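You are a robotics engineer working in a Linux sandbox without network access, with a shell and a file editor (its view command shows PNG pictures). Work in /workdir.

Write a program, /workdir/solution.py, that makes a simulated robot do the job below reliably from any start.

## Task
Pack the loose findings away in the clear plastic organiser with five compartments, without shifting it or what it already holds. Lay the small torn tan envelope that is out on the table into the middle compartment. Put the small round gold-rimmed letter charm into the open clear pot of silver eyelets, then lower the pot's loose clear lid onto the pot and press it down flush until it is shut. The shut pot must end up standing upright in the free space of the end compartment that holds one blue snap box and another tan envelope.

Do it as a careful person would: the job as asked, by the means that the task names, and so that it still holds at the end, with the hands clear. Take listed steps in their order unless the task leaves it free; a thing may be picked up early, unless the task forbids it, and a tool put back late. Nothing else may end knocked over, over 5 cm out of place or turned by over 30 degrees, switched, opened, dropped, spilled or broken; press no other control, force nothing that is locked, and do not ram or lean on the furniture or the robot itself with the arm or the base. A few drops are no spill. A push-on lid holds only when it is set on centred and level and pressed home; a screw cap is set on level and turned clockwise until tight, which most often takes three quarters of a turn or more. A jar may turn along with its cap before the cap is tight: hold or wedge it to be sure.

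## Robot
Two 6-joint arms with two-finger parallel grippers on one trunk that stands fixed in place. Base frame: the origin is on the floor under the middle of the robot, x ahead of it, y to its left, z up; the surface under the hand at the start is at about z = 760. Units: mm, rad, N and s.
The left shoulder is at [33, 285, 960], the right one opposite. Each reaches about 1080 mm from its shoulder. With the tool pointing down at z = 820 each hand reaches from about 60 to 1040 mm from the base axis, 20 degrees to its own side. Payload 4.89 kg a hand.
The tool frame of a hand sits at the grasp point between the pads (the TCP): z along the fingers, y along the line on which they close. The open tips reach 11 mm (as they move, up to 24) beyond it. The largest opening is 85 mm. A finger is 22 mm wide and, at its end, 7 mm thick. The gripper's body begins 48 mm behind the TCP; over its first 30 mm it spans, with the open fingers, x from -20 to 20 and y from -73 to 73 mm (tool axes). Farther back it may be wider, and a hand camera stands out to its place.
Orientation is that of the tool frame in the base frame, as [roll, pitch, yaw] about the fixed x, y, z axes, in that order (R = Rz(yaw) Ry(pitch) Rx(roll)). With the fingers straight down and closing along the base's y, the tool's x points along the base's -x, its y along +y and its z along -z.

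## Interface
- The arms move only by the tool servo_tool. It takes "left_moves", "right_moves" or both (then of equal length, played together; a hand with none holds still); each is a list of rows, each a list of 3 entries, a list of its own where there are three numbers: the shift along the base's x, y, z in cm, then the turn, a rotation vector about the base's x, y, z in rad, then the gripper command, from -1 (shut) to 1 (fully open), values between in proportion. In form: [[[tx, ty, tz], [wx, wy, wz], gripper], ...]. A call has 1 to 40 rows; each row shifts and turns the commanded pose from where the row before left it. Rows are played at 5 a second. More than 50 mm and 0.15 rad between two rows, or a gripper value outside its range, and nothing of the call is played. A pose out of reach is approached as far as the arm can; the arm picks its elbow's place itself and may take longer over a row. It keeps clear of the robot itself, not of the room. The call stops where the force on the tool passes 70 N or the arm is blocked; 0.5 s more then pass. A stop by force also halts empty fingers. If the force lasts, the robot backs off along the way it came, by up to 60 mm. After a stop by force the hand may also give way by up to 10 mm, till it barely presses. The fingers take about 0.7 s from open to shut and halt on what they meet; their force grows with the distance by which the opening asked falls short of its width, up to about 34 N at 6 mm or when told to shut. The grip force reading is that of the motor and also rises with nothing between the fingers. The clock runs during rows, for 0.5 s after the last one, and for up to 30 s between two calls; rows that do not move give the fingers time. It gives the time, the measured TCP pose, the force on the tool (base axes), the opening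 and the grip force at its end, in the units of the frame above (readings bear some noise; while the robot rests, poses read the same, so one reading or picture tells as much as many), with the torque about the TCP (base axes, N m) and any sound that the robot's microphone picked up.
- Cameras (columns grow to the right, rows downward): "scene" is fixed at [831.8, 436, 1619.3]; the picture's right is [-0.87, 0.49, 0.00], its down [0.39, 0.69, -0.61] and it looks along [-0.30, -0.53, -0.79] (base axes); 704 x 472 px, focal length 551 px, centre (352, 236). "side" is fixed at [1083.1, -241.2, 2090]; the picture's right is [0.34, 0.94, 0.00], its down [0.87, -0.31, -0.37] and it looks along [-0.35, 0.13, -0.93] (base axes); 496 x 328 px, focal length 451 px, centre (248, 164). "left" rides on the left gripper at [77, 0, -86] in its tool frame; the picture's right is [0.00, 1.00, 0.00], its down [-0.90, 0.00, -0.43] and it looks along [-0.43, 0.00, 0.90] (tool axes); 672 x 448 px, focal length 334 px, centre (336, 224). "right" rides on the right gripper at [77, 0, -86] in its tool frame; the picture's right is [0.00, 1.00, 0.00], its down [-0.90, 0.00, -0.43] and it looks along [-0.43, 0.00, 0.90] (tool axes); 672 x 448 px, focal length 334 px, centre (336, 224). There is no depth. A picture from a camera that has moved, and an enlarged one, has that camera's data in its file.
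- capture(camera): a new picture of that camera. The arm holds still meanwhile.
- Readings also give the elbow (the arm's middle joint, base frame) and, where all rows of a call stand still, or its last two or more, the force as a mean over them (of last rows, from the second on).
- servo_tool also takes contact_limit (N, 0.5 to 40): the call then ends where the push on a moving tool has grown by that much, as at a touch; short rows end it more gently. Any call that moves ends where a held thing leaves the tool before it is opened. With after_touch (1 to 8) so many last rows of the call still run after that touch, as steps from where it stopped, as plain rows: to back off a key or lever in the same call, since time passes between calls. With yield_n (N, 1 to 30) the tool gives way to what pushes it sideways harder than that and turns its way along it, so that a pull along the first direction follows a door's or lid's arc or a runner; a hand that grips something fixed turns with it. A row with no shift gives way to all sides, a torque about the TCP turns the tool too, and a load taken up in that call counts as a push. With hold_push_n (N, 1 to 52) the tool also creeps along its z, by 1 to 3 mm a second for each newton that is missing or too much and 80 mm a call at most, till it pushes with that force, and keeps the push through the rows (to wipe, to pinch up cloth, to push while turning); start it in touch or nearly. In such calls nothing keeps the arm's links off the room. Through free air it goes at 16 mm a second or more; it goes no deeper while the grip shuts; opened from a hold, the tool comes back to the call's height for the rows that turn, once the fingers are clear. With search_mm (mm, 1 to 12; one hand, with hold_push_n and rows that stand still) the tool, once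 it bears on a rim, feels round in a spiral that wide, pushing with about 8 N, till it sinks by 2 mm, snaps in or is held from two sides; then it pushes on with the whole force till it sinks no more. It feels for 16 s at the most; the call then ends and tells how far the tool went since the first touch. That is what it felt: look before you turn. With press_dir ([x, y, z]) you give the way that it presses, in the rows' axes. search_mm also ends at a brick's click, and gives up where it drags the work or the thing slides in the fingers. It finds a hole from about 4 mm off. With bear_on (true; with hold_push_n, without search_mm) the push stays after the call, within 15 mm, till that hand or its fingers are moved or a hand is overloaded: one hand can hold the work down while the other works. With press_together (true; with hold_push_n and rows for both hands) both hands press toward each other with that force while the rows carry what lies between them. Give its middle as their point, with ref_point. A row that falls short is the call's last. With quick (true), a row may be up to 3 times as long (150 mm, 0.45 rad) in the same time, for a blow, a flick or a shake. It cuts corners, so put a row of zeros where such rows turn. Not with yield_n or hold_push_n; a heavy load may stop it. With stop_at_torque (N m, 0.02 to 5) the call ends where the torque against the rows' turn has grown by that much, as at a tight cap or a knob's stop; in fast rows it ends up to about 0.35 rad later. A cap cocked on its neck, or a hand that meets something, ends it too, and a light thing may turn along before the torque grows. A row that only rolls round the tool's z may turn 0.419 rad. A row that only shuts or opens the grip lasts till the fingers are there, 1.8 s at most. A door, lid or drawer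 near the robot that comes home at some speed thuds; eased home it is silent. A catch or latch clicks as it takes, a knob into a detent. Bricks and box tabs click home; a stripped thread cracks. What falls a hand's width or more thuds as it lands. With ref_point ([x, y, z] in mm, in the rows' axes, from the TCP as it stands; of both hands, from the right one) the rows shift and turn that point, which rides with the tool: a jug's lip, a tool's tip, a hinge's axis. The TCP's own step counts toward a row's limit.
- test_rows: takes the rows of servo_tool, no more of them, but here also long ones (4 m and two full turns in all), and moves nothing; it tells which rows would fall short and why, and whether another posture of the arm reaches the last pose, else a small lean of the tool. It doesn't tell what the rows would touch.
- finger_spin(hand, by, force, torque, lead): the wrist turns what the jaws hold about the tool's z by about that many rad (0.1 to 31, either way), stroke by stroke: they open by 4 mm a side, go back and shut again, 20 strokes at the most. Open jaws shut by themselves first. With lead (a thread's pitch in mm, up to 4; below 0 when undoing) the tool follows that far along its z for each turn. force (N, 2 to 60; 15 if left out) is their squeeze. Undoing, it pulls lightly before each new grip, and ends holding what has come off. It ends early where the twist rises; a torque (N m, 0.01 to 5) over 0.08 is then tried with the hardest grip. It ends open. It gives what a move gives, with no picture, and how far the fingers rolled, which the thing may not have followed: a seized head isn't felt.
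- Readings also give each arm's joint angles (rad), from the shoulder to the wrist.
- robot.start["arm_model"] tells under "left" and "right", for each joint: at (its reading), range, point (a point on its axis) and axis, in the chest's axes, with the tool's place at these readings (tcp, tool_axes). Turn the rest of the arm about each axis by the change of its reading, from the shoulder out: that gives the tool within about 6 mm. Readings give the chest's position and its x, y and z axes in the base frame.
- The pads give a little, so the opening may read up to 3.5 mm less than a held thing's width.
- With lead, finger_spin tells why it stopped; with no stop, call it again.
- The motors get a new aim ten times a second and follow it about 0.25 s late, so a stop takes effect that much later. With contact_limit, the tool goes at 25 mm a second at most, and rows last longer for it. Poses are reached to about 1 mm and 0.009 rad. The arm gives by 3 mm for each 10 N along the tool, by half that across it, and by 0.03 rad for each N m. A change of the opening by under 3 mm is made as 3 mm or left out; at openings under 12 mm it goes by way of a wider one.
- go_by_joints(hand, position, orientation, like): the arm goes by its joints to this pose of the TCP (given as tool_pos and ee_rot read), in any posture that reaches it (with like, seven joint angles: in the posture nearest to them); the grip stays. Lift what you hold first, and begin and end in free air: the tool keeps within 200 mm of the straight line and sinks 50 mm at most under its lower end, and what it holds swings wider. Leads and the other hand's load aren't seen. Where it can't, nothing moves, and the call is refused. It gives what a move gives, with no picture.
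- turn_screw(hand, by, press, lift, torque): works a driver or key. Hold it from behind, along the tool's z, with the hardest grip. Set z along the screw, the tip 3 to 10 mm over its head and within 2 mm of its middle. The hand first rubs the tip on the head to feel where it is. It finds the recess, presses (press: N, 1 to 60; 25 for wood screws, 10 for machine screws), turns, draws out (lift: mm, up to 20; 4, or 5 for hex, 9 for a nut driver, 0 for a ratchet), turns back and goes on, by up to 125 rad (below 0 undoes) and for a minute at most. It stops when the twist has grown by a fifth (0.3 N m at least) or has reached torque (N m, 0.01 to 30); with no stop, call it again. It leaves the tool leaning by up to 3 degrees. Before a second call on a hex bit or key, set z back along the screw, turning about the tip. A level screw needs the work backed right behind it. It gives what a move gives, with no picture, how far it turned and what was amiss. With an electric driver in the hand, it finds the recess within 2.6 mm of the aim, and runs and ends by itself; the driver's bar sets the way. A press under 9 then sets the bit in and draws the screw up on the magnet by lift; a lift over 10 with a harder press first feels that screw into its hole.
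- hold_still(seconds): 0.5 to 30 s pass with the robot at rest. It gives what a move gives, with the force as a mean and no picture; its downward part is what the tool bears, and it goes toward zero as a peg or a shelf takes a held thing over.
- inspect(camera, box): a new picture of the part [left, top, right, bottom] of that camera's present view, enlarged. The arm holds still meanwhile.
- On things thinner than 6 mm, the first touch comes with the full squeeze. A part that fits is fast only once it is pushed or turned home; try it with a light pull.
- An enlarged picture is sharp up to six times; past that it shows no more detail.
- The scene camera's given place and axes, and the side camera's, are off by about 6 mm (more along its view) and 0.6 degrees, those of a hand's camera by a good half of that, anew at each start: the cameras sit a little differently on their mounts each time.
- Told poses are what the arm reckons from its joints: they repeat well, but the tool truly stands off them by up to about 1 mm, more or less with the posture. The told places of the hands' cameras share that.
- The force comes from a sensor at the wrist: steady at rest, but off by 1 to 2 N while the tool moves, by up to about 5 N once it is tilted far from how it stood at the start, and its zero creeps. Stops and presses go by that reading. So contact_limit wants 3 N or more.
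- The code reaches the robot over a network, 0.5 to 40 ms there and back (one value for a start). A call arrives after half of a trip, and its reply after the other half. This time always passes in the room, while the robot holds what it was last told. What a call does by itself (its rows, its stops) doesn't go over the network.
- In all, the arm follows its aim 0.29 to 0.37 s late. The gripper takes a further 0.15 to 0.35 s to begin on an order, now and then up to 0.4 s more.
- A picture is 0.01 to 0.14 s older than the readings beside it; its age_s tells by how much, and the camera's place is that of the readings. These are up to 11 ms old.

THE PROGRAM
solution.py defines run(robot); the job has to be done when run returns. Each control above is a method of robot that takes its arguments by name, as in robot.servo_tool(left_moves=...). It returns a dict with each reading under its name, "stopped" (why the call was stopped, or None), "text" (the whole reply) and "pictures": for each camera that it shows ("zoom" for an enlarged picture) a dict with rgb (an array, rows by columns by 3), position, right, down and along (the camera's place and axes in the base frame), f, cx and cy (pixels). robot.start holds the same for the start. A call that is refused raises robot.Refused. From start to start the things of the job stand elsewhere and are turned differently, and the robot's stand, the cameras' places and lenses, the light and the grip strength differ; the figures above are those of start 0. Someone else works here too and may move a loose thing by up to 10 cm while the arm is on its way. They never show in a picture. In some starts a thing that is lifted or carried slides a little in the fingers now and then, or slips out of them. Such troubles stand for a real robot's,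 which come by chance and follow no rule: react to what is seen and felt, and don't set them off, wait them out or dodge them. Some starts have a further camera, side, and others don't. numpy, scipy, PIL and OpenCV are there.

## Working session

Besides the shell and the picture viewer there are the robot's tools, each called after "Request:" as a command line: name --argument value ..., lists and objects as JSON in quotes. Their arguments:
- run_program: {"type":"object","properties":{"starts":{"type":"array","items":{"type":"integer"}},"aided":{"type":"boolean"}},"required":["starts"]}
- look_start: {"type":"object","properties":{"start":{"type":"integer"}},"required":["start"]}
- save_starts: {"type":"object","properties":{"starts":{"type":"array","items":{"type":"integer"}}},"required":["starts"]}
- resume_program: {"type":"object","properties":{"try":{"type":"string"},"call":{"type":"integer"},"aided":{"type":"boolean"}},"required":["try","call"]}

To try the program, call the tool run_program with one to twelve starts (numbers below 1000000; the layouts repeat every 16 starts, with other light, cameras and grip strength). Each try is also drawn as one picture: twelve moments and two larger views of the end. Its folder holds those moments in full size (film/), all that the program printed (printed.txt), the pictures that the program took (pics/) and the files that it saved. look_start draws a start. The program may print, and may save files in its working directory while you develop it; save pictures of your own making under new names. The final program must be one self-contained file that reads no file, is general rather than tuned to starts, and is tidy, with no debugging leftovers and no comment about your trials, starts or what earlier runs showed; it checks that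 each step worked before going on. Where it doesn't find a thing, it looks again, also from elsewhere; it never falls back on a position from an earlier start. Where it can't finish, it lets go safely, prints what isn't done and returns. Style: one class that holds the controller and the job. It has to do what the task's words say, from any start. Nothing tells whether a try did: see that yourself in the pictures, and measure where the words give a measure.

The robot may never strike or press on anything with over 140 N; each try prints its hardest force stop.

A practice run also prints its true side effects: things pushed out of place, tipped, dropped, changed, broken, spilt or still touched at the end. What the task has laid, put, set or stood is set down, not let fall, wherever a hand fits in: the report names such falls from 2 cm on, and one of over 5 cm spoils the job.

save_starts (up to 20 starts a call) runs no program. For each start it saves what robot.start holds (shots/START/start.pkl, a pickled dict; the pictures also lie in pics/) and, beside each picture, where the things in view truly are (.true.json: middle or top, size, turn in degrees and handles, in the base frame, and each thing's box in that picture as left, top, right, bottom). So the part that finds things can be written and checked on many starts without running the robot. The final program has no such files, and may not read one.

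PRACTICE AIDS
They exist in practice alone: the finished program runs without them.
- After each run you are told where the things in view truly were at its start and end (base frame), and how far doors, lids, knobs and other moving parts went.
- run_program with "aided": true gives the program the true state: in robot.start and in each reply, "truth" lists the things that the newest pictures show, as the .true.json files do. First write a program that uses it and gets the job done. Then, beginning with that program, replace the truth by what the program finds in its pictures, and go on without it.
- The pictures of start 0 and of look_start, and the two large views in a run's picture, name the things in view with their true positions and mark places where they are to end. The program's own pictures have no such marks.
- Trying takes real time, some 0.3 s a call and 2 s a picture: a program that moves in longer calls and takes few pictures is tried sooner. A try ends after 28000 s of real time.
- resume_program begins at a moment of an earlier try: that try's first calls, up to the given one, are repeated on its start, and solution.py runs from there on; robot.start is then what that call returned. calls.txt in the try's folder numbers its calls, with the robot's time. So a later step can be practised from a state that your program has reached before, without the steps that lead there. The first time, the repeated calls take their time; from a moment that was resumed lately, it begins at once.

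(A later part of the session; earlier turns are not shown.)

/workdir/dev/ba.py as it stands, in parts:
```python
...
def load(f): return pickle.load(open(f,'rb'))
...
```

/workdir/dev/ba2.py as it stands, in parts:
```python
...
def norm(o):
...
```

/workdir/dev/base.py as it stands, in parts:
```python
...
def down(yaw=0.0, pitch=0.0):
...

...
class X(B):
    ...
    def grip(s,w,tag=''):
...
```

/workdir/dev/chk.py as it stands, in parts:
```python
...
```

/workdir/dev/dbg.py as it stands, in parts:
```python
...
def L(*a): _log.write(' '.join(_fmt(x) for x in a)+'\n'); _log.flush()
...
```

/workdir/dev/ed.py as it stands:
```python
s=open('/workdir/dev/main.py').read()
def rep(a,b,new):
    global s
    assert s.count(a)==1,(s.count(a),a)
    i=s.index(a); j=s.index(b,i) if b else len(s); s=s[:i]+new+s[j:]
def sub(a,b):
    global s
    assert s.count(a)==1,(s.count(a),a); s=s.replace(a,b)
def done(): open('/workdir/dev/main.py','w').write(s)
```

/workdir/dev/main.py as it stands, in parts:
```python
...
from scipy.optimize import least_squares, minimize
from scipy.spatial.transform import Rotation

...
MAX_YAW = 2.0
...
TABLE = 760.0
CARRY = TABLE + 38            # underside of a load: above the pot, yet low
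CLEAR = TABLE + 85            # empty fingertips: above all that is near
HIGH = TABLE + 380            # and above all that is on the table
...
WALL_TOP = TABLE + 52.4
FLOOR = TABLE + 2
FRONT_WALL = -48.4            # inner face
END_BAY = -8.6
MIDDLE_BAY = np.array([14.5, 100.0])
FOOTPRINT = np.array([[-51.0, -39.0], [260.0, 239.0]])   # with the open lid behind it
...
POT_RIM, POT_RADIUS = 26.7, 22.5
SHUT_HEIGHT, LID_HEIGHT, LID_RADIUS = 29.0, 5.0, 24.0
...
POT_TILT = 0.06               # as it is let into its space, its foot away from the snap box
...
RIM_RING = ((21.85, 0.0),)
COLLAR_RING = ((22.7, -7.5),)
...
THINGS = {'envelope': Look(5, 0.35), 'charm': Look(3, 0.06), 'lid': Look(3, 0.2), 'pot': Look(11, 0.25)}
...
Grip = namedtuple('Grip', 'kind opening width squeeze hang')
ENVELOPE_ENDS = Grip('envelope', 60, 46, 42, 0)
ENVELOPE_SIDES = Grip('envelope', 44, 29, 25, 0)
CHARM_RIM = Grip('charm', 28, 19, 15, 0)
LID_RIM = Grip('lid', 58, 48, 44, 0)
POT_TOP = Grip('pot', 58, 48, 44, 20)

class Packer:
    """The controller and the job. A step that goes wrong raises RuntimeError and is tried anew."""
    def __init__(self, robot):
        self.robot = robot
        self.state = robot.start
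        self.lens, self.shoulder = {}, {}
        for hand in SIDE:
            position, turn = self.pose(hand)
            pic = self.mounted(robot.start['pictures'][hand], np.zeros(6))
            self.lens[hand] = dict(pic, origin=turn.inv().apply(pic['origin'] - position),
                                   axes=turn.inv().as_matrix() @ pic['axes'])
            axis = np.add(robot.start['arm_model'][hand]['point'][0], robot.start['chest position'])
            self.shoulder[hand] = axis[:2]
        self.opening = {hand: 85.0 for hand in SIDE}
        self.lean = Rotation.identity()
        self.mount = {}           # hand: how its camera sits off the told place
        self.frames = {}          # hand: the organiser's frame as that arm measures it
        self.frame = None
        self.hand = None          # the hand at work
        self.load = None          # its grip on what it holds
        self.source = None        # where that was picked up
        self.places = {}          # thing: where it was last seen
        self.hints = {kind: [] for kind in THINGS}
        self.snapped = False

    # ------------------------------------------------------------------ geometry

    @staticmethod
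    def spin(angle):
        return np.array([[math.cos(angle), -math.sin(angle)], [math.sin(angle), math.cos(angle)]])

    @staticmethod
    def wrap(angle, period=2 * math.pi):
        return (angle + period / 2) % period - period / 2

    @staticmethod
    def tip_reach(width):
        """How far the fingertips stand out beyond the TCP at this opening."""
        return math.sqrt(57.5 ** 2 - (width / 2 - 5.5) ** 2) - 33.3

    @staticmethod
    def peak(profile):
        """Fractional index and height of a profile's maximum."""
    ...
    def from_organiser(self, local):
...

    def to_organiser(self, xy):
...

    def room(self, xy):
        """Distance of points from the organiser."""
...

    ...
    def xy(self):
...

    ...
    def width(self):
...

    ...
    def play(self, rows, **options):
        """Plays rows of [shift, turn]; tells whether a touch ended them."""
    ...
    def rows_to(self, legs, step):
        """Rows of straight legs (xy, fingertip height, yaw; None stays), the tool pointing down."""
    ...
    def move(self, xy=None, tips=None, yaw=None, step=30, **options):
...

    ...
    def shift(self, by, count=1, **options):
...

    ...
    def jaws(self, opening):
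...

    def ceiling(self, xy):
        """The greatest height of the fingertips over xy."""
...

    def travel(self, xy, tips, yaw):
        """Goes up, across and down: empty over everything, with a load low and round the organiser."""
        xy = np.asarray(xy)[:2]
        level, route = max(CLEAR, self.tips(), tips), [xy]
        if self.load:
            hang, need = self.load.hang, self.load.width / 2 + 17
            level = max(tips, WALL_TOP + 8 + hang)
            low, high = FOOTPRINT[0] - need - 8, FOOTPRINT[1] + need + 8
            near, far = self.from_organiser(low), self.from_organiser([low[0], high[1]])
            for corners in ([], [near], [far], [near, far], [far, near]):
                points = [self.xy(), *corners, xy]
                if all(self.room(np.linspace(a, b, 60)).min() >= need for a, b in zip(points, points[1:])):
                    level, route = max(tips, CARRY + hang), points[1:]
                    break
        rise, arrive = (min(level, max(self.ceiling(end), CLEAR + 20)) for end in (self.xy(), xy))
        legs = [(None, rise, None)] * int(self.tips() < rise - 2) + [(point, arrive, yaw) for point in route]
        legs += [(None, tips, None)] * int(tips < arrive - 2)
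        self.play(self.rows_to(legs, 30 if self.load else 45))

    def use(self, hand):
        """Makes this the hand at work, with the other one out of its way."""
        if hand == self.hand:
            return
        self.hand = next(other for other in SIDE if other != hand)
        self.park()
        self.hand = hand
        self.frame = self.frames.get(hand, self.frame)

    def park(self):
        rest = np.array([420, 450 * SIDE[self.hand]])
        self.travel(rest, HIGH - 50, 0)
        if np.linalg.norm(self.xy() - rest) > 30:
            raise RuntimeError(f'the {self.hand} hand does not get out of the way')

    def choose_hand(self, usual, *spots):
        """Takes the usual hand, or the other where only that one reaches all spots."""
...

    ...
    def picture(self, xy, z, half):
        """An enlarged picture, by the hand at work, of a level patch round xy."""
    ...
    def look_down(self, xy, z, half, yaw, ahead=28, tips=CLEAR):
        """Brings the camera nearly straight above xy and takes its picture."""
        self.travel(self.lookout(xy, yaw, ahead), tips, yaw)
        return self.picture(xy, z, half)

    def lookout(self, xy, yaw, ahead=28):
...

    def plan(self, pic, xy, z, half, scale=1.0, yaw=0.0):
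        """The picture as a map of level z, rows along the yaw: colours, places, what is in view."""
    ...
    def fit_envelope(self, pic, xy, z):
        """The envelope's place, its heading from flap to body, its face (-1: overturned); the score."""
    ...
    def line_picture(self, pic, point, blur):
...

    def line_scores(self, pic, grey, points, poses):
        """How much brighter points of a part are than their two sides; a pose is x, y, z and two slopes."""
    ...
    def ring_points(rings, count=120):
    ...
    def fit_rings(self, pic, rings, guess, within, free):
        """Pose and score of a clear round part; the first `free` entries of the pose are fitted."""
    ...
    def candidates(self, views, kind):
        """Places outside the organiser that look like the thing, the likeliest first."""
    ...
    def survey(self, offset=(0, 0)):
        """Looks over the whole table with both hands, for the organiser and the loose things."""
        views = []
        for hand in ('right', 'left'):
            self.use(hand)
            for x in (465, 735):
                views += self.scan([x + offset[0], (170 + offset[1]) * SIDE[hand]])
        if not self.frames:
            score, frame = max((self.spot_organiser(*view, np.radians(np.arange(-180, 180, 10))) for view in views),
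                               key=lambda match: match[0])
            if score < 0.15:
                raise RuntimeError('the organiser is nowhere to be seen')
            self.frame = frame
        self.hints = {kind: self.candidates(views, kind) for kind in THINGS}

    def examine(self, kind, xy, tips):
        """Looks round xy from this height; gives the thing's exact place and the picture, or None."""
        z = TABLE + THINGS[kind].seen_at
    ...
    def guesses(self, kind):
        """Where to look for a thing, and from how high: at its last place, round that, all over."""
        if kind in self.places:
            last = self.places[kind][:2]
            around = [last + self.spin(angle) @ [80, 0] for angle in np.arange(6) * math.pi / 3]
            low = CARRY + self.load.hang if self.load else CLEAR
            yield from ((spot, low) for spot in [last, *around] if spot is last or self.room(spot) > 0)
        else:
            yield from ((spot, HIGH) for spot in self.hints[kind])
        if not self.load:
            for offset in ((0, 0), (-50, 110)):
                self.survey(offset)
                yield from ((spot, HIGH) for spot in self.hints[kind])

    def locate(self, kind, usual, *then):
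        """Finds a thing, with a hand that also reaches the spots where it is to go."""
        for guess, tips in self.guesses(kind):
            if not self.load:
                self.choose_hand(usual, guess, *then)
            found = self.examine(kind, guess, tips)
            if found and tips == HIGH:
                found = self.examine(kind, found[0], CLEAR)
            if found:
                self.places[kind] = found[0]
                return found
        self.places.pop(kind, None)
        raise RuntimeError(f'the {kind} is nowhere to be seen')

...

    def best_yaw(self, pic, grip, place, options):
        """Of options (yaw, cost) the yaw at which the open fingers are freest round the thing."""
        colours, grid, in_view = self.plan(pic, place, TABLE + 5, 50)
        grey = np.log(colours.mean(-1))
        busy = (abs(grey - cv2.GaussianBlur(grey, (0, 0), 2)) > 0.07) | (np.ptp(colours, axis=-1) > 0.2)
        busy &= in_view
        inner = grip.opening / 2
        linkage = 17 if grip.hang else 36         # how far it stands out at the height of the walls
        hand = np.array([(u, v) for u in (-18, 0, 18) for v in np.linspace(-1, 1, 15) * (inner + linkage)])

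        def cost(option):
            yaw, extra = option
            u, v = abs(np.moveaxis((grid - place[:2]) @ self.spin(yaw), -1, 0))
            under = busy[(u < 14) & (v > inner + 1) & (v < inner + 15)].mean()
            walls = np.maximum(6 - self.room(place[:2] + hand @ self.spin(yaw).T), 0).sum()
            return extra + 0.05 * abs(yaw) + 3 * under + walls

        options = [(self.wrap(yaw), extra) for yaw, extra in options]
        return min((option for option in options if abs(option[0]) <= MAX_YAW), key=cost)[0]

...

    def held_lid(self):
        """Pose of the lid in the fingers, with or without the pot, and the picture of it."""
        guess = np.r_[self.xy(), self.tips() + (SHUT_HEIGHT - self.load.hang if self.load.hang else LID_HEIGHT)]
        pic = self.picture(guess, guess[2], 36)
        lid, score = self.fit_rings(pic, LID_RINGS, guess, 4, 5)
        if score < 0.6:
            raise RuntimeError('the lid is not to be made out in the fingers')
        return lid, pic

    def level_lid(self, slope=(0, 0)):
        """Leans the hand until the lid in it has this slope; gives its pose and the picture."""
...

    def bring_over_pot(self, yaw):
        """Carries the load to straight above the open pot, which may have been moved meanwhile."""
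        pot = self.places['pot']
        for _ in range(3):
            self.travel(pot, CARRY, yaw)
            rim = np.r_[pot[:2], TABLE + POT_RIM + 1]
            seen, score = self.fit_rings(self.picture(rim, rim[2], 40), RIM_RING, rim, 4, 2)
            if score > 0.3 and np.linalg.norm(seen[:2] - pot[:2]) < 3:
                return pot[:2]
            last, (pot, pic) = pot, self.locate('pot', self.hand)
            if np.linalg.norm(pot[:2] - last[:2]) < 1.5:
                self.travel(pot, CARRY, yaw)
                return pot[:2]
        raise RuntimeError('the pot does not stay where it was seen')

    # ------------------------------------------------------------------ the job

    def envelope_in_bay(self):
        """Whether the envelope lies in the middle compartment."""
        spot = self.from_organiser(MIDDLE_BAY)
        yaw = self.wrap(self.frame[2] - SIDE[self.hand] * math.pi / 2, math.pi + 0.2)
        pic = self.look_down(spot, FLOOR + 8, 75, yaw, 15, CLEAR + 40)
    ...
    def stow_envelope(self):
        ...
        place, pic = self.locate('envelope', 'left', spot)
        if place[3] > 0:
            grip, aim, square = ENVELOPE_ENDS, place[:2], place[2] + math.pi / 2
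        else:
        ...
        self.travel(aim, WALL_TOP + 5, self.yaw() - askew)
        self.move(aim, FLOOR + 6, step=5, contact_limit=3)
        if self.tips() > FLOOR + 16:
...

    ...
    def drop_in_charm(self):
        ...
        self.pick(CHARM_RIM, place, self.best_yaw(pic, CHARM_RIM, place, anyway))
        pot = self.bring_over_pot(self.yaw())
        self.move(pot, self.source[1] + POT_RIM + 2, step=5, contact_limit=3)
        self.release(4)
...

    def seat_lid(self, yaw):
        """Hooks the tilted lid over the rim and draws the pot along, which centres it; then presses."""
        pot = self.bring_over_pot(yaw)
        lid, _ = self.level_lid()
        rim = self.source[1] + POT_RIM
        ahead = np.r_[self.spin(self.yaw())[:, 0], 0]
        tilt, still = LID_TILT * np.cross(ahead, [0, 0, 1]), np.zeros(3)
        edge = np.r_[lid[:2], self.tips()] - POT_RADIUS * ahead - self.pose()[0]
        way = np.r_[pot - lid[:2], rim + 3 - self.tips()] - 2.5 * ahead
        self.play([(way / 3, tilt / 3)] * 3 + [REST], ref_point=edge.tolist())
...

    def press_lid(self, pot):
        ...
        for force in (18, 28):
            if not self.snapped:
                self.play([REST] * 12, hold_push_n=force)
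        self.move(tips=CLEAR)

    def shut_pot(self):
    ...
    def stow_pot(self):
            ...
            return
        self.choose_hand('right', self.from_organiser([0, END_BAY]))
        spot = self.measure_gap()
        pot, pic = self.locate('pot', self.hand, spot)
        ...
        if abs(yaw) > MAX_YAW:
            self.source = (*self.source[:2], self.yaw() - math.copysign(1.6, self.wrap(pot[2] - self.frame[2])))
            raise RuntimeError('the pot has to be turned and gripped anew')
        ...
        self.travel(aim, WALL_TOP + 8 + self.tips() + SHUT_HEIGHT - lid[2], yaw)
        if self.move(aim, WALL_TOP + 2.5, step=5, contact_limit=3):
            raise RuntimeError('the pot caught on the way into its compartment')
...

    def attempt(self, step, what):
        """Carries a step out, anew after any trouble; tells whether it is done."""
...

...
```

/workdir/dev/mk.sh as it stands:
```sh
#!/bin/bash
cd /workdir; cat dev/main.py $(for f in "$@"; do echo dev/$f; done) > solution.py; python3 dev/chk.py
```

View /tmp/a.png

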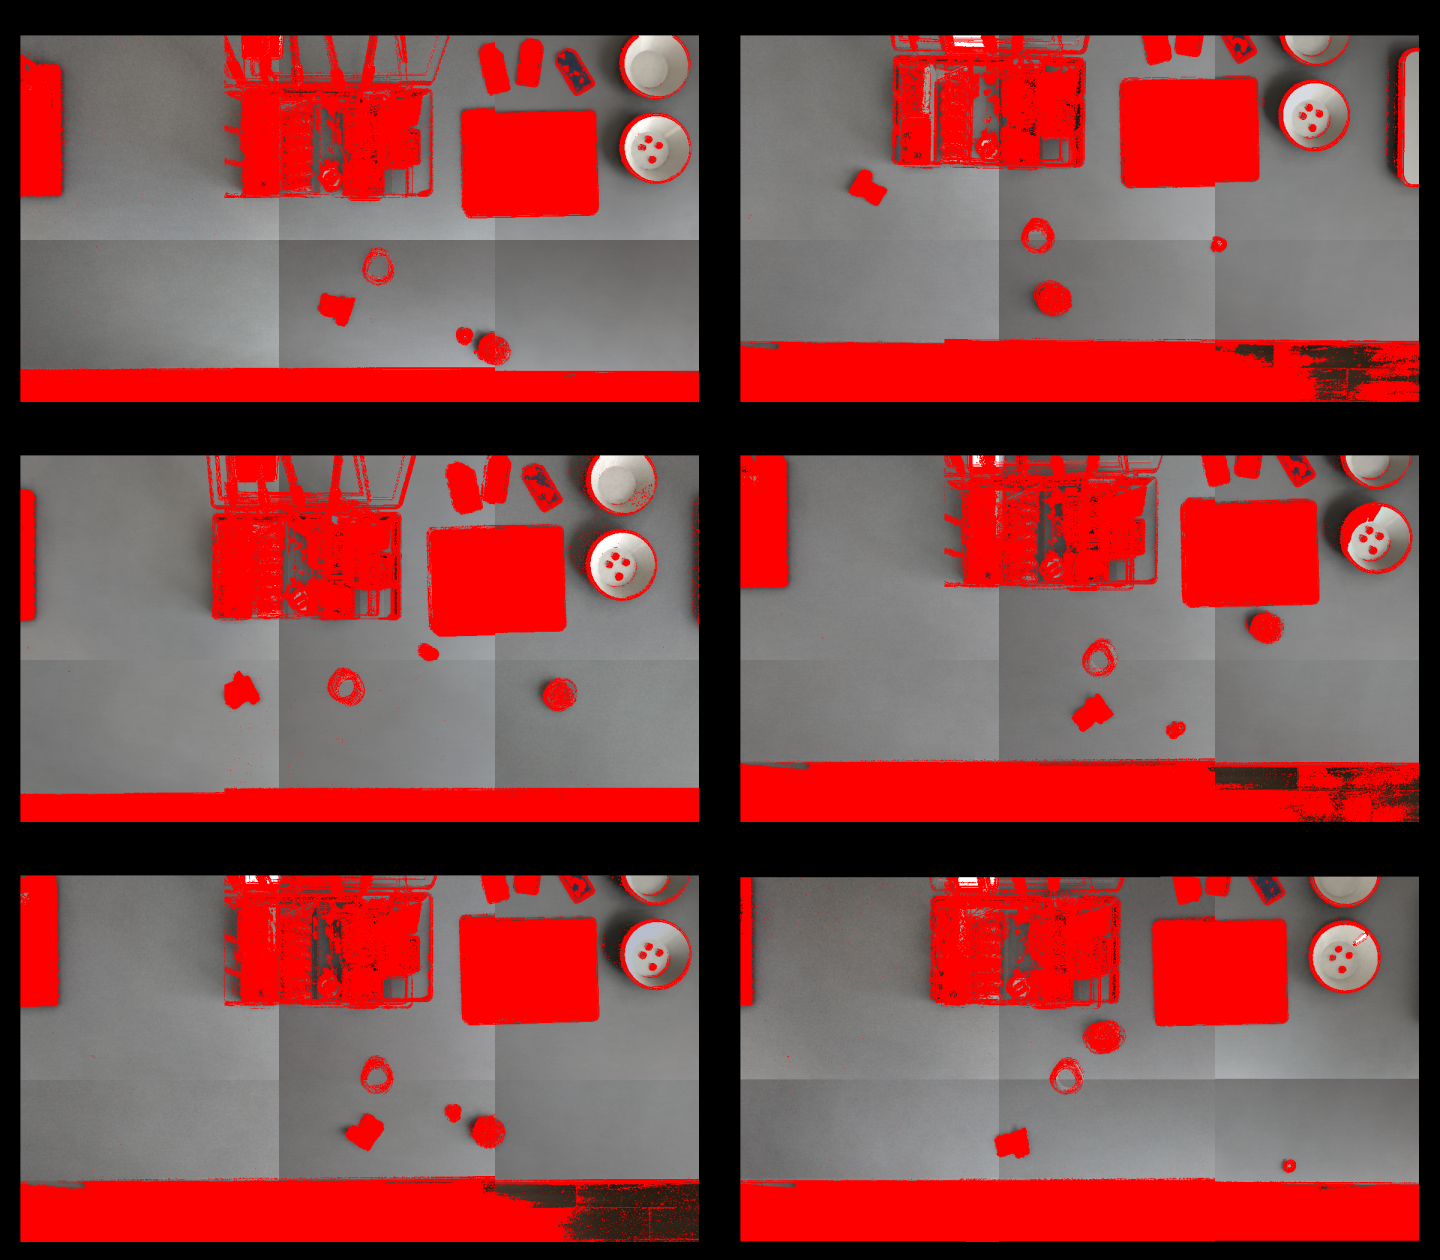

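```bash
cd /workdir && cp dev/main.py dev/m3.py && cat > /tmp/e.py <<'E'
import sys; sys.path.insert(0,'/workdir/dev')
from ed import *
sub("""CARRY = TABLE + 38            # underside of a load: above the pot, yet low
""","""SKIM = TABLE + 10             # underside of a load over the bare table
CARRY = TABLE + 38            # and over the pot and other small things
""")
sub("""END_BAY = -8.6
""","""FORECOURT = -131.0            # where a load is looked over before it goes in
END_BAY = -8.6
""")
sub("""ENVELOPE_ENDS = Grip('envelope', 60, 46, 42, 0)
ENVELOPE_SIDES = Grip('envelope', 44, 29, 25, 0)
""","""ENVELOPE_FLAP = Grip('envelope', 58, 42, 38, 0)
ENVELOPE_BODY = Grip('envelope', 44, 29, 25, 0)
""")
sub("POT_TOP = Grip('pot', 58, 48, 44, 20)","POT_TOP = Grip('pot', 58, 48, 44, 18)")
sub("""        self.source = None        # where that was picked up
""","""        self.refuge = None        # where that can be set down
        self.felt_table = TABLE   # the table's height as that hand last felt it
""")
sub("""        self.snapped = False

    # ------------------------------------------------------------------ geometry""","""        self.clutter = None       # points at which the table is not bare
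        self.snapped = False

    # ------------------------------------------------------------------ geometry""")
rep("    def travel(self, xy, tips, yaw):","    def use(self, hand):",'''    def travel(self, xy, tips, yaw):
        """Takes the empty hand up, across and down."""
        level = max(CLEAR, self.tips(), tips)
        rise, arrive = (min(level, max(self.ceiling(end[:2]), CLEAR + 20)) for end in (self.xy(), xy))
        legs = [(None, rise, None)] * int(self.tips() < rise - 2) + [(xy, arrive, yaw)]
        self.play(self.rows_to(legs + [(None, tips, None)] * int(tips < arrive - 2), 45))

    def carry(self, xy, yaw, least=SKIM):
        """Takes the load to xy, round the organiser where it can, and as low as the way allows."""
        need = self.load.width / 2 + 17
        low, high = FOOTPRINT[0] - need - 8, FOOTPRINT[1] + need + 8
        near, far = self.from_organiser(low), self.from_organiser([low[0], high[1]])
        level, route = WALL_TOP + 11, [xy]
        for corners in ([], [near], [far], [near, far], [far, near]):
            points = [self.xy(), *corners, xy[:2]]
            way = np.vstack([np.linspace(a, b, 60) for a, b in zip(points, points[1:])])
            if self.room(way).min() >= need:
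                level, route = max(least, SKIM if self.bare(way, need) else CARRY), points[1:]
                break
        tips = level + self.load.hang
        legs = [(None, tips, None)] * int(abs(self.tips() - tips) > 2)
        self.play(self.rows_to(legs + [(point, tips, yaw) for point in route], 30))
        if level == SKIM:
            self.refuge = np.r_[xy[:2], yaw]

    def bare(self, way, margin):
        """Whether nothing stands within the margin of the way."""
        if self.load.kind != 'pot' and 'pot' in self.places:
            if np.linalg.norm(way - self.places['pot'][:2], axis=1).min() < margin + POT_RADIUS:
                return False
        return (KDTree(way).query(self.clutter)[0] < margin).sum() < 40

''')
sub("from scipy.spatial.transform import Rotation","from scipy.spatial import KDTree\nfrom scipy.spatial.transform import Rotation")
sub("""        self.travel(self.lookout(xy, yaw, ahead), tips, yaw)
        return self.picture(xy, z, half)""","""        if self.load:
            self.carry(self.lookout(xy, yaw, ahead), yaw, CARRY)
        else:
            self.travel(self.lookout(xy, yaw, ahead), tips, yaw)
        return self.picture(xy, z, half)""")
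sub("""    @staticmethod
    def sectors(""","""    @staticmethod
    def busy(colours):
        \"\"\"Where a map shows something other than the plain table.\"\"\"
        grey = np.log(colours.mean(-1))
        return (abs(grey - cv2.GaussianBlur(grey, (0, 0), 2)) > 0.07) | (np.ptp(colours, axis=-1) > 0.2)

    @staticmethod
    def sectors(""")
sub("""        self.hints = {kind: self.candidates(views, kind) for kind in THINGS}
""","""        self.hints = {kind: self.candidates(views, kind) for kind in THINGS}
        maps = [self.plan(pic, middle, TABLE, half) for pic, middle, half in views]
        self.clutter = np.vstack([grid[self.busy(colours) & in_view] for colours, grid, in_view in maps])
""")
sub("""            low = CARRY + self.load.hang if self.load else CLEAR
            yield from ((spot, low) for spot in""","""            yield from ((spot, CLEAR) for spot in""")
sub("""                self.places[kind] = found[0]
                return found""","""                self.places[kind] = found[0]
                self.clutter = self.clutter[np.linalg.norm(self.clutter - found[0][:2], axis=1) > 60]
                return found""")
rep("    def best_yaw(self","    def held_lid(self):",'''    def wall_room(self, grip, xy, yaw):
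        """How far the parts of the hand keep from the organiser as it takes this grip."""
        linkage = 17 if grip.hang else 34         # how far it stands out at the height of the walls
        parts = [(u, v) for u in (-16, 0, 16) for v in np.linspace(-1, 1, 15) * (grip.opening / 2 + linkage)]
        return self.room(xy[:2] + parts @ self.spin(yaw).T)

    def best_yaw(self, pic, grip, place, options):
        """Of options (yaw, cost) the yaw at which the open fingers are freest round the thing."""
        colours, grid, in_view = self.plan(pic, place, TABLE + 5, 50)
        busy, inner = self.busy(colours) & in_view, grip.opening / 2

        def cost(option):
            yaw, extra = option
            u, v = abs(np.moveaxis((grid - place[:2]) @ self.spin(yaw), -1, 0))
            under = busy[(u < 14) & (v > inner + 1) & (v < inner + 15)].mean()
            walls = np.maximum(8 - self.wall_room(grip, place, yaw), 0).sum()
            return extra + 0.05 * abs(yaw) + 3 * under + walls

        options = [(self.wrap(yaw), extra) for yaw, extra in options]
        return min((option for option in options if abs(option[0]) <= MAX_YAW), key=cost)[0]

    def draw_clear(self, xy):
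        """Slides a flat thing away from the organiser under the tips of the shut fingers."""
        local = self.to_organiser(xy)
        away = self.spin(self.frame[2]) @ (local - np.clip(local, *FOOTPRINT)) / self.room(xy)
        aim = xy[:2] + away * max(20 - self.room(xy), 0)
        self.jaws(0)
        self.travel(aim, CLEAR, self.wrap(math.atan2(away[1], away[0]), math.pi))
        self.move(aim, TABLE + 25, step=15)
        self.move(aim, TABLE, step=5, contact_limit=3)
        self.shift([*50 * away, 0], 8, hold_push_n=4)
        self.move(tips=CLEAR)

    def pick(self, grip, xy, yaw):
        """Pinches a thing, a flat one with the fingertips at the table, and lifts it a little."""
        if not grip.hang and self.wall_room(grip, xy, yaw).min() < 3:
            self.draw_clear(xy)
            raise RuntimeError(f'the {grip.kind} lay too near the organiser')
        sink = self.tip_reach(grip.width) - self.tip_reach(grip.opening)
        self.jaws(grip.opening)
        self.travel(xy, CLEAR, yaw)
        self.move(xy, WALL_TOP + 6)
        if np.linalg.norm(self.xy() - xy[:2]) > 2.5:
            raise RuntimeError(f'the {grip.kind} is out of reach')
        if self.move(xy, TABLE + (grip.hang + sink if grip.hang else 4), step=5, contact_limit=4):
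            raise RuntimeError(f'the fingers met something on the way down to the {grip.kind}')
        if not grip.hang:
            if not self.shift([0, 0, -10], 10, contact_limit=3) or self.tips() > TABLE + 2.8:
                raise RuntimeError(f'no bare table was felt beside the {grip.kind}')
            self.shift([0, 0, sink - 0.3])
            self.felt_table = self.tips() - sink
        self.jaws(grip.squeeze)
        if abs(self.width() - grip.width) > 2.5 or self.state[self.hand + '_finger_force'] < 4:
            self.jaws(grip.opening)
            raise RuntimeError(f'the fingers missed the {grip.kind}')
        self.load, self.refuge = grip, np.r_[xy[:2], yaw]
        self.move(tips=SKIM + grip.hang, step=10)

    def release(self, extra=7):
        """Opens the fingers a little and rises straight up."""
        self.places[self.load.kind], self.load = self.xy(), None
        self.jaws(self.width() + extra)
        self.move(tips=max(self.tips(), CLEAR), step=20)
        self.lean = Rotation.identity()

    def let_go(self):
        """Sets a load down where the table is known to be free, and brings the hand up."""
        self.lean = Rotation.identity()
        if self.load:
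            self.carry(self.refuge, self.refuge[2])
            self.move(tips=TABLE + self.load.hang - 1, step=3, contact_limit=3)
            self.release()
        elif self.hand:
            self.move(tips=max(self.tips(), CLEAR))

''')
rep("    def bring_over_pot(self, yaw):","    # ------------------------------------------------------------------ the job",'''    def bring_near_pot(self, yaw):
        way = self.xy() - self.places['pot'][:2]
        self.carry(self.places['pot'][:2] + way * min(70 / np.linalg.norm(way), 1), yaw)

    def bring_over_pot(self, yaw):
        """Carries the load to straight above the open pot, which may have been moved meanwhile."""
        pot = self.places['pot']
        for _ in range(3):
            self.carry(pot, yaw, CARRY)
            rim = np.r_[pot[:2], TABLE + POT_RIM + 1]
            seen, score = self.fit_rings(self.picture(rim, rim[2], 40), RIM_RING, rim, 4, 2)
            if score > 0.3 and np.linalg.norm(seen[:2] - pot[:2]) < 3:
                return pot[:2]
            last, (pot, pic) = pot, self.locate('pot', self.hand)
            if np.linalg.norm(pot[:2] - last[:2]) < 1.5:
                self.carry(pot, yaw, CARRY)
                return pot[:2]
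        raise RuntimeError('the pot does not stay where it was seen')

''')
rep("        if place[3] > 0:\n            grip, aim, square","        self.move(aim, FLOOR + 6",'''        grip, along = (ENVELOPE_FLAP, -8) if place[3] > 0 else (ENVELOPE_BODY, 7)      # by its raised part
        aim = place[:2] + self.spin(place[2]) @ [along, 0]
        self.pick(grip, aim, self.best_yaw(pic, grip, aim, [(place[2], 0), (place[2] + math.pi, 0)]))
        yaws = [self.wrap(self.frame[2] + turn) for turn in (math.pi / 2, -math.pi / 2)]
        self.carry(self.from_organiser([FORECOURT, MIDDLE_BAY[1]]), min(yaws, key=lambda yaw: abs(yaw - self.yaw())))
        z = self.tips() + THINGS['envelope'].seen_at
        held, score = self.fit_envelope(self.picture(self.xy(), z, 44), self.xy(), z)
        askew = self.wrap(held[2] - self.yaw(), math.pi)
        slid = ((self.xy() - held[:2]) @ self.spin(held[2]))[0] - along
        self.note('slid', slid, askew, self.wrap(held[2] - self.yaw()))
        if score < 0.55 or abs(slid) > 3.5 or abs(askew) > 0.2:
            raise RuntimeError('the envelope has slid in the fingers')
        aim = self.from_organiser(MIDDLE_BAY) + self.spin(held[2] - askew) @ [along, 0]
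        self.carry(aim, self.yaw() - askew)
''')
sub("""        pot = self.bring_over_pot(self.yaw())
        self.move(pot, self.source[1] + POT_RIM + 2,""","""        self.bring_near_pot(self.yaw())
        self.move(self.bring_over_pot(self.yaw()), self.felt_table + POT_RIM + 2,""")
rep("        pot = self.bring_over_pot(yaw)\n        lid, _ = self.level_lid()","        ahead = np.r_[self.spin",'''        self.bring_near_pot(yaw)
        offset = self.level_lid()[0][:2] - self.xy()
        pot = self.bring_over_pot(yaw)
        lid, rim = self.xy() + offset, self.felt_table + POT_RIM
''')
sub("edge = np.r_[lid[:2], self.tips()]","edge = np.r_[lid, self.tips()]")
sub("way = np.r_[pot - lid[:2], rim + 3","way = np.r_[pot - lid, rim + 3")
sub("""        self.choose_hand('right', self.from_organiser([0, END_BAY]))
""","""        if not self.snapped:
            self.shut_pot()
        self.choose_hand('right', self.from_organiser([0, END_BAY]))
""")
rep("            self.source = (*self.source[:2]","        if self.move(aim, WALL_TOP + 2.5",'''            self.refuge[2] -= math.copysign(1.6, self.wrap(pot[2] - self.frame[2]))
            raise RuntimeError('the pot has to be turned and gripped anew')
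        self.carry(self.from_organiser([FORECOURT, END_BAY]), yaw)
        slope = -POT_TILT * self.spin(self.frame[2])[:, 0]
        self.lean = Rotation.from_rotvec([slope[1], -slope[0], 0])
        self.move()
        lid, pic = self.level_lid(slope)
        if self.line_scores(pic, self.line_picture(pic, lid, 0.2), self.ring_points(COLLAR_RING), lid) < 0.2:
            self.load, self.snapped, self.places['pot'] = LID_RIM, False, pot
            raise RuntimeError('the lid came off the pot')
        if lid[2] - self.tips() < SHUT_HEIGHT - POT_TOP.hang - 2:
            raise RuntimeError('the pot has slid in the fingers')
        aim = self.xy() + spot - lid[:2] + self.spin(self.frame[2]) @ [3, 0]       # well clear of the wall
        self.carry(aim, yaw)
''')
sub("    def attempt(self, step, what):","    def note(self, *values):\n        pass\n\n    def attempt(self, step, what):")
done()
E
python3 /tmp/e.py && grep -n "self.source\|ENVELOPE_ENDS\|ENVELOPE_SIDES" dev/main.py; cat >> dev/dbg.py <<'E'
def _note(self,*v):
    x=[]
    if 'truth' in self.robot.start:
        for t in self.robot.capture(camera=self.hand).get('truth',[]):
            if self.load and t['name']=={'envelope':'torn envelope','pot':'eyelet pot','lid':'eyelet pot lid','charm':'letter charm'}[self.load.kind]:
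                d=np.array(t['centre'])-np.r_[self.xy(),self.tips()]; x=['TRUE',np.r_[d[:2]@self.spin(self.yaw()),d[2]],t['tilt']]
    L(f"{self.state['clock']:.0f}s",'NOTE',*v,*x)
Packer.note=_note
_carry=Packer.carry
def _c(self,*a):
    _carry(self,*a); L(f"{self.state['clock']:.0f}s",'carry',self.load,self.xy(),self.tips())
Packer.carry=_c
E
dev/mk.sh dbg.py
```

```text
(no output)
```

```bash
cd /workdir && python3 - <<'E'
import sys; sys.path.insert(0,'/workdir/dev')
from ed import *
sub("self.load, self.snapped, self.places['pot'] = LID_RIM, False, pot","self.load, self.snapped = LID_RIM, False")
done()
E
dev/mk.sh dbg.py; cat > dev/sm.sh <<'E'
#!/bin/bash
# short summary of runs
for r in /workdir/runs/$1*; do echo "== $(basename $r) $(tail -2 $r/log.txt | head -1 | cut -d' ' -f1)"; sed 's/^[^:]*: //' $r/printed.txt | uniq -c | cut -c5-110; grep -E "${2:-NOTE|END|left the}" $r/log.txt | sed 's/stopped in row/row/; s/: the held.*//' | cut -c1-200; done
E
chmod +x dev/sm.sh
```

```text
(no output)
```

Request:
run_program --starts '[2,4,5,6]' --aided true

```text
start 2: the program ran to its end; ended at 322 s after 195 calls; force stops 0; side effects: none; picture: runs/028_start2/film.png
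truly, at the start (base frame, mm): torn envelope middle [482.0, 39.0, 765.0], turned 165.0 degrees; organiser third bay top [748.0, 49.0, 762.0], turned -90.0 degrees; letter charm middle [437.0, -176.0, 761.0], turned 97.0 degrees; eyelet pot middle [415.0, -224.0, 773.0], turned 90.0 degrees; organiser fifth bay top [748.0, -59.0, 762.0], turned -90.0 degrees; eyelet dish middle [750.0, -480.0, 772.0], turned -90.0 degrees; brass button middle [686.0, 175.0, 774.0], turned -70.0 degrees; navy button middle [687.0, 161.0, 774.0], turned -70.0 degrees; gem jar lid middle [679.0, 103.0, 782.0], turned -90.0 degrees; green button middle [699.0, 182.0, 774.0], turned -70.0 degrees; purple gem jar middle [692.0, 103.0, 782.0], turned -90.0 degrees; maroon button middle [710.0, 182.0, 774.0], turned -70.0 degrees; setting mat middle [730.0, -285.0, 761.0], turned -88.0 degrees; cream button middle [711.0, 162.0, 774.0], turned -70.0 degrees; brad box middle [699.0, 162.0, 767.0], turned -90.0 degrees; black button middle [721.0, 182.0, 773.0], turned -70.0 degrees
truly, at the end (base frame, mm): torn envelope middle [736.0, 49.0, 768.0], turned -179.0 degrees; organiser third bay top [748.0, 49.0, 762.0], turned -90.0 degrees; letter charm middle [694.0, -62.0, 777.0], turned 119.0 degrees; eyelet pot middle [696.0, -60.0, 775.0], turned 85.0 degrees; organiser fifth bay top [748.0, -59.0, 762.0], turned -90.0 degrees
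truly, parts that move: press lever turns from -48 (shut) to 1 (open) degrees: -48 at the start, -48 to -48 on the way, -48 at the end; yellow setter grip slides from 0 (shut) to 40 (open) mm: -0 at the start, -0 to -0 on the way, -0 at the end; organiser lid turns from 0 (shut) to 144 (open) degrees: 144.1 at the start, 144.1 to 144.2 on the way, 144.2 at the end; red setter grip slides from 0 (shut) to 40 (open) mm: -0 at the start, -0 to -0 on the way, -0 at the end; teal setter grip slides from 0 (shut) to 40 (open) mm: -0 at the start, -0 to -0 on the way, -0 at the end
lay the envelope into the middle compartment: the envelope caught on the way into its compartment
All is packed.

start 4: the program ran to its end; ended at 929 s after 649 calls; force stops 0; side effects: none; picture: runs/028_start4/film.png
truly, at the start (base frame, mm): torn envelope middle [543.0, 198.0, 765.0], turned -150.0 degrees; organiser third bay top [748.0, 99.0, 762.0], turned -90.0 degrees; letter charm middle [610.0, -116.0, 761.0], turned 41.0 degrees; eyelet pot middle [535.0, -336.0, 773.0], turned 47.0 degrees; organiser fifth bay top [748.0, -9.0, 762.0], turned -90.0 degrees; black eyelet middle [734.0, -434.0, 770.0], turned -90.0 degrees; eyelet dish middle [750.0, -430.0, 772.0], turned -90.0 degrees; gem jar lid middle [679.0, 153.0, 782.0], turned -90.0 degrees; setting mat middle [730.0, -235.0, 761.0], turned -88.0 degrees; purple gem jar middle [692.0, 153.0, 782.0], turned -90.0 degrees; eyelet pot lid middle [553.0, 20.0, 762.0], turned -90.0 degrees; sorting dish middle [885.0, -430.0, 772.0], turned -90.0 degrees; topaz gem jar middle [712.0, 153.0, 782.0], turned -90.0 degrees; navy button middle [687.0, 211.0, 774.0], turned -70.0 degrees; brass button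 middle [686.0, 225.0, 774.0], turned -70.0 degrees; amber gem jar middle [732.0, 153.0, 782.0], turned -90.0 degrees
truly, at the end (base frame, mm): torn envelope middle [736.0, 98.0, 768.0], turned -179.0 degrees; organiser third bay top [748.0, 99.0, 762.0], turned -90.0 degrees; letter charm middle [534.0, -338.0, 774.0], turned 70.0 degrees; eyelet pot middle [537.0, -337.0, 773.0], turned 48.0 degrees; organiser fifth bay top [748.0, -9.0, 762.0], turned -90.0 degrees; eyelet pot lid middle [552.0, -336.0, 788.0], turned -1.0 degrees
truly, parts that move: bead scale tare button slides from 0 (shut) to 2 (open) mm: -0 at the start, -0 to -0 on the way, -0 at the end; yellow setter grip slides from 0 (shut) to 40 (open) mm: -0 at the start, -0 to -0 on the way, -0 at the end; organiser lid turns from 0 (shut) to 144 (open) degrees: 144.1 at the start, 144.1 to 144.1 on the way, 144.1 at the end; red setter grip slides from 0 (shut) to 40 (open) mm: -0 at the start, -0 to -0 on the way, -0 at the end; teal setter grip slides from 0 (shut) to 40 (open) mm: -0 at the start, -0 to -0 on the way, -0 at the end
put the charm into the pot: the charm slipped out of the fingers
stand the pot in the end compartment: the pot has to be turned and gripped anew
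stand the pot in the end compartment: the pot is open
stand the pot in the end compartment: the pot is open
stand the pot in the end compartment: the lid is nowhere to be seen
stand the pot in the end compartment: the pot is open
stand the pot in the end compartment: the lid is nowhere to be seen
stand the pot in the end compartment: the lid is nowhere to be seen
stand the pot in the end compartment: the lid is nowhere to be seen
stand the pot in the end compartment: the lid is nowhere to be seen
stand the pot in the end compartment: the lid is nowhere to be seen
stand the pot in the end compartment: the lid is nowhere to be seen
stand the pot in the end compartment: the lid is nowhere to be seen
Not done: stand the pot in the end compartment

start 5: the program ran to its end; ended at 320 s after 208 calls; force stops 0; side effects: organiser lid was changed; picture: runs/028_start5/film.png
truly, at the start (base frame, mm): torn envelope middle [508.0, -14.0, 765.0], turned -141.0 degrees; organiser third bay top [798.0, 49.0, 762.0], turned -90.0 degrees; letter charm middle [483.0, -156.0, 761.0], turned 131.0 degrees; eyelet pot middle [656.0, -310.0, 773.0], turned 14.0 degrees; organiser fifth bay top [798.0, -59.0, 762.0], turned -90.0 degrees; eyelet pot lid middle [603.0, -30.0, 762.0], turned -90.0 degrees; gem jar lid middle [729.0, 103.0, 782.0], turned -90.0 degrees; purple gem jar middle [742.0, 103.0, 782.0], turned -90.0 degrees; topaz gem jar middle [762.0, 103.0, 782.0], turned -90.0 degrees; brass button middle [736.0, 175.0, 774.0], turned -70.0 degrees; gold star snap box middle [757.0, -5.0, 773.0], turned -91.0 degrees; ribbon slide middle [757.0, 48.0, 763.0], turned -90.0 degrees; green button middle [749.0, 182.0, 774.0], turned -70.0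 degrees; brad box middle [749.0, 162.0, 767.0], turned -90.0 degrees; cream button middle [761.0, 162.0, 774.0], turned -70.0 degrees; amber gem jar middle [782.0, 103.0, 782.0], turned -90.0 degrees
truly, at the end (base frame, mm): torn envelope middle [771.0, 45.0, 768.0], turned -180.0 degrees; organiser third bay top [782.0, 46.0, 762.0], turned -92.0 degrees; letter charm middle [655.0, -310.0, 774.0], turned 140.0 degrees; eyelet pot middle [659.0, -309.0, 773.0], turned 15.0 degrees; organiser fifth bay top [777.0, -62.0, 762.0], turned -92.0 degrees; eyelet pot lid middle [662.0, -308.0, 786.0], turned -81.0 degrees
truly, parts that move: yellow setter grip slides from 0 (shut) to 40 (open) mm: -0 at the start, -0 to -0 on the way, -0 at the end; organiser lid turns from 0 (shut) to 144 (open) degrees: 144.1 at the start, 144.1 to 144.1 on the way, 144.1 at the end; red setter grip slides from 0 (shut) to 40 (open) mm: -0 at the start, -0 to -0 on the way, -0 at the end; teal setter grip slides from 0 (shut) to 40 (open) mm: -0 at the start, -0 to -0 on the way, -0 at the end
stand the pot in the end compartment: the free space in the end compartment is too short for the pot
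stand the pot in the end compartment: the free space in the end compartment is too short for the pot
stand the pot in the end compartment: the free space in the end compartment is too short for the pot
stand the pot in the end compartment: the free space in the end compartment is too short for the pot
stand the pot in the end compartment: the free space in the end compartment is too short for the pot
stand the pot in the end compartment: the free space in the end compartment is too short for the pot
stand the pot in the end compartment: the free space in the end compartment is too short for the pot
stand the pot in the end compartment: the free space in the end compartment is too short for the pot
stand the pot in the end compartment: the free space in the end compartment is too short for the pot
stand the pot in the end compartment: the free space in the end compartment is too short for the pot
stand the pot in the end compartment: the free space in the end compartment is too short for the pot
stand the pot in the end compartment: the free space in the end compartment is too short for the pot
Not done: stand the pot in the end compartment

start 6: the program ran to its end; ended at 337 s after 206 calls; force stops 0; side effects: none; picture: runs/028_start6/film.png
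truly, at the start (base frame, mm): torn envelope middle [511.0, -13.0, 765.0], turned 55.0 degrees; organiser third bay top [798.0, 49.0, 762.0], turned -90.0 degrees; letter charm middle [540.0, -158.0, 761.0], turned -100.0 degrees; eyelet pot middle [508.0, -216.0, 773.0], turned 123.0 degrees; organiser fifth bay top [798.0, -59.0, 762.0], turned -90.0 degrees; gem jar lid middle [729.0, 103.0, 782.0], turned -90.0 degrees; eyelet pot lid middle [603.0, -30.0, 762.0], turned -90.0 degrees; purple gem jar middle [742.0, 103.0, 782.0], turned -90.0 degrees; brass button middle [736.0, 175.0, 774.0], turned -70.0 degrees; topaz gem jar middle [762.0, 103.0, 782.0], turned -90.0 degrees; cream button middle [761.0, 162.0, 774.0], turned -70.0 degrees; brad box middle [749.0, 162.0, 767.0], turned -90.0 degrees; maroon button middle [760.0, 181.0, 774.0], turned -70.0 degrees; amber gem jar middle [782.0, 103.0, 782.0], turned -90.0 degrees; ribbon slide middle [757.0, 48.0, 763.0], turned -90.0 degrees; black button middle [771.0, 181.0, 773.0], turned -70.0 degrees
truly, at the end (base frame, mm): torn envelope middle [784.0, 51.0, 768.0], turned 1.0 degrees; organiser third bay top [797.0, 50.0, 762.0], turned -91.0 degrees; letter charm middle [743.0, -60.0, 776.0], turned -112.0 degrees; eyelet pot middle [744.0, -57.0, 775.0], turned 121.0 degrees; organiser fifth bay top [796.0, -58.0, 762.0], turned -91.0 degrees
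truly, parts that move: yellow setter grip slides from 0 (shut) to 40 (open) mm: -0 at the start, -0 to -0 on the way, -0 at the end; organiser lid turns from 0 (shut) to 144 (open) degrees: 144.1 at the start, 144.1 to 145.2 on the way, 145.2 at the end; red setter grip slides from 0 (shut) to 40 (open) mm: -0 at the start, -0 to -0 on the way, -0 at the end; teal setter grip slides from 0 (shut) to 40 (open) mm: -0 at the start, -0 to -0 on the way, -0 at the end
lay the envelope into the middle compartment: the envelope caught on the way into its compartment
lay the envelope into the middle compartment: the fingers missed the envelope
All is packed.
```

```bash
cd /workdir; dev/sm.sh 028 | grep -v "too short\|nowhere"; for s in 2 5 6; do echo; grep -B1 -A12 "NOTE" runs/028_start$s/log.txt | grep -v "best_spot" | cut -c1-140 | head -16; done
```

```text
== 028_start2 307s
  1 the envelope caught on the way into its compartment
  1 All is packed.
88s NOTE slid 1.01 -0.14 -0.14 TRUE [4.51 -3.19 5.80] 4
126s NOTE slid -0.65 -0.07 -0.07 TRUE [7.91 -1.57 4.37] 2
END envelope [-12, 108, 6] t4; charm [-54, -3, 15] t7; pot [-52, -1, 13] t0; lid [-49, -1, 26] t0
== 028_start4 917s
  1 the charm slipped out of the fingers
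  1 the pot has to be turned and gripped anew
  2 the pot is open
  1 the pot is open
  1 stand the pot in the end compartment
90s NOTE slid 1.95 -0.03 3.11 TRUE [-7.21 1.67 4.64] 1
172s TEXT [559.50 -264.00] 769.13 row 6 (right hand)
END envelope [-12, 107, 6] t4; charm [-214, -329, 12] t5; pot [-211, -328, 11] t0
== 028_start5 306s
  1 stand the pot in the end compartment
92s NOTE slid 3.13 -0.17 2.97 TRUE [-5.70 3.00 4.41] 1
END envelope [-6, 107, 6] t5; MOVED organiser third bay [-16, -3, 0]; charm [-122, -248, 12] t3; pot [-118, -247, 11] t0; MOVED organiser fifth bay [-21, -3, 0]; MOVED gold star snap box [-20, 0, 0]; 
== 028_start6 322s
  1 the envelope caught on the way into its compartment
  1 the fingers missed the envelope
  1 All is packed.
89s NOTE slid 1.57 -0.14 -0.14 TRUE [2.99 -2.51 6.17] 4
146s NOTE slid 0.34 -0.07 -0.07 TRUE [6.80 -1.59 5.46] 1
END envelope [-12, 109, 6] t2; MOVED organiser third bay [-1, 1, 0]; charm [-53, -2, 14] t6; pot [-52, 1, 13] t0; MOVED organiser fifth bay [-2, 1, 0]; lid [-49, 1, 26] t0

88s fit_envelope [589.80 49.50] 774.20 -> ([593.80 56.00 1.43 1.00] 0.75)
88s NOTE slid 1.01 -0.14 -0.14 TRUE [4.51 -3.19 5.80] 4
92s carry envelope [735.30 40.60] 824.40
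96s carry envelope [589.60 49.50] 823.50
103s jaws 48.10 -> None [589.90 48.80] 760.51 w 48.30 0.10 F 0.30 
104s release -> None
108s fit_envelope [595.73 51.55] 765.00 -> ([594.23 52.55 1.50 1.00] 0.93)
108s locate envelope left [735.05 48.62] -> ([594.23 52.55 1.50 1.00] .)
108s best_yaw envelope [593.67 44.57] -> 1.50
111s jaws 58 -> None [637.10 49.60] 847.33 w 58.50 0.00 F 0.40 
121s shift 10 -> True [593.10 44.60] 760.53 w 58.50 0.00 F 1.20 
122s shift -> False [593.00 44.50] 762.33 w 58.50 0.00 F 0.50 
124s jaws 38 -> None [593.70 44.50] 760.43 w 42.00 9.00 F 2.70 
--
126s fit_envelope [590.40 49.10] 775.63 -> ([592.90 57.60 1.50 1.00] 0.81)
126s NOTE slid -0.65 -0.07 -0.07 TRUE [7.91 -1.57 4.37] 2

92s fit_envelope [639.00 49.30] 803.59 -> ([641.50 53.80 1.40 1.00] 0.79)
92s NOTE slid 3.13 -0.17 2.97 TRUE [-5.70 3.00 4.41] 1
95s carry envelope [783.80 40.40] 822.69
100s jaws 47.70 -> None [783.90 40.60] 769.89 w 47.60 0.10 F 0.40 
102s release 6 -> None
103s fit_envelope [774.07 43.05] 770.00 -> ([772.07 44.05 1.54 1.00] 0.91)
103s envelope_in_bay -> True
111s jaws 85 -> None [420.20 -449.20] 1090.79 w 85.00 0.10 F 0.70 
116s spot_organiser -> (0.53 [741.30 -51.13 -0.054])
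142s calibrate -> None right [-1.97 2.96 -2.78 -0.003 0.003 -0.000] [746.29 -52.31 -0.054]
147s fit_rings [653.80 -310.96 789.00] 13 3 -> ([653.50 -311.69 789.16 0.000 0.000] 0.24)
147s fit_rings [653.80 -310.96 786.70] 13 2 -> ([655.02 -311.51 786.70 0.000 0.000] 0.91)

89s fit_envelope [638.50 50.00] 802.83 -> ([635.00 44.00 -1.71 1.00] 0.73)
89s NOTE slid 1.57 -0.14 -0.14 TRUE [2.99 -2.51 6.17] 4
92s carry envelope [784.00 56.80] 823.73
97s carry envelope [502.70 -8.20] 823.86
104s jaws 47.80 -> None [502.90 -8.50] 762.81 w 48.30 0.00 F 0.40 
106s release -> None
108s fit_envelope [500.02 -12.92] 765.00 -> ([502.02 -11.92 -0.80 1.00] 0.90)
108s locate envelope left [784.05 49.13] -> ([502.02 -11.92 -0.80 1.00] .)
108s best_yaw envelope [496.46 -6.16] -> -0.80
110s jaws 58 -> None [551.70 -8.30] 847.09 w 58.30 0.10 F 0.70 
119s shift 10 -> True [497.30 -6.50] 760.09 w 58.30 0.30 F 1.00 
120s shift -> False [497.00 -6.70] 762.39 w 58.30 0.10 F 0.10 
122s jaws 38 -> None [497.10 -6.70] 760.06 w 40.80 3.90 F 1.80 
--
146s fit_envelope [638.60 48.80] 803.54 -> ([636.10 41.30 -1.64 1.00] 0.73)
146s NOTE slid 0.34 -0.07 -0.07 TRUE [6.80 -1.59 5.46] 1
```

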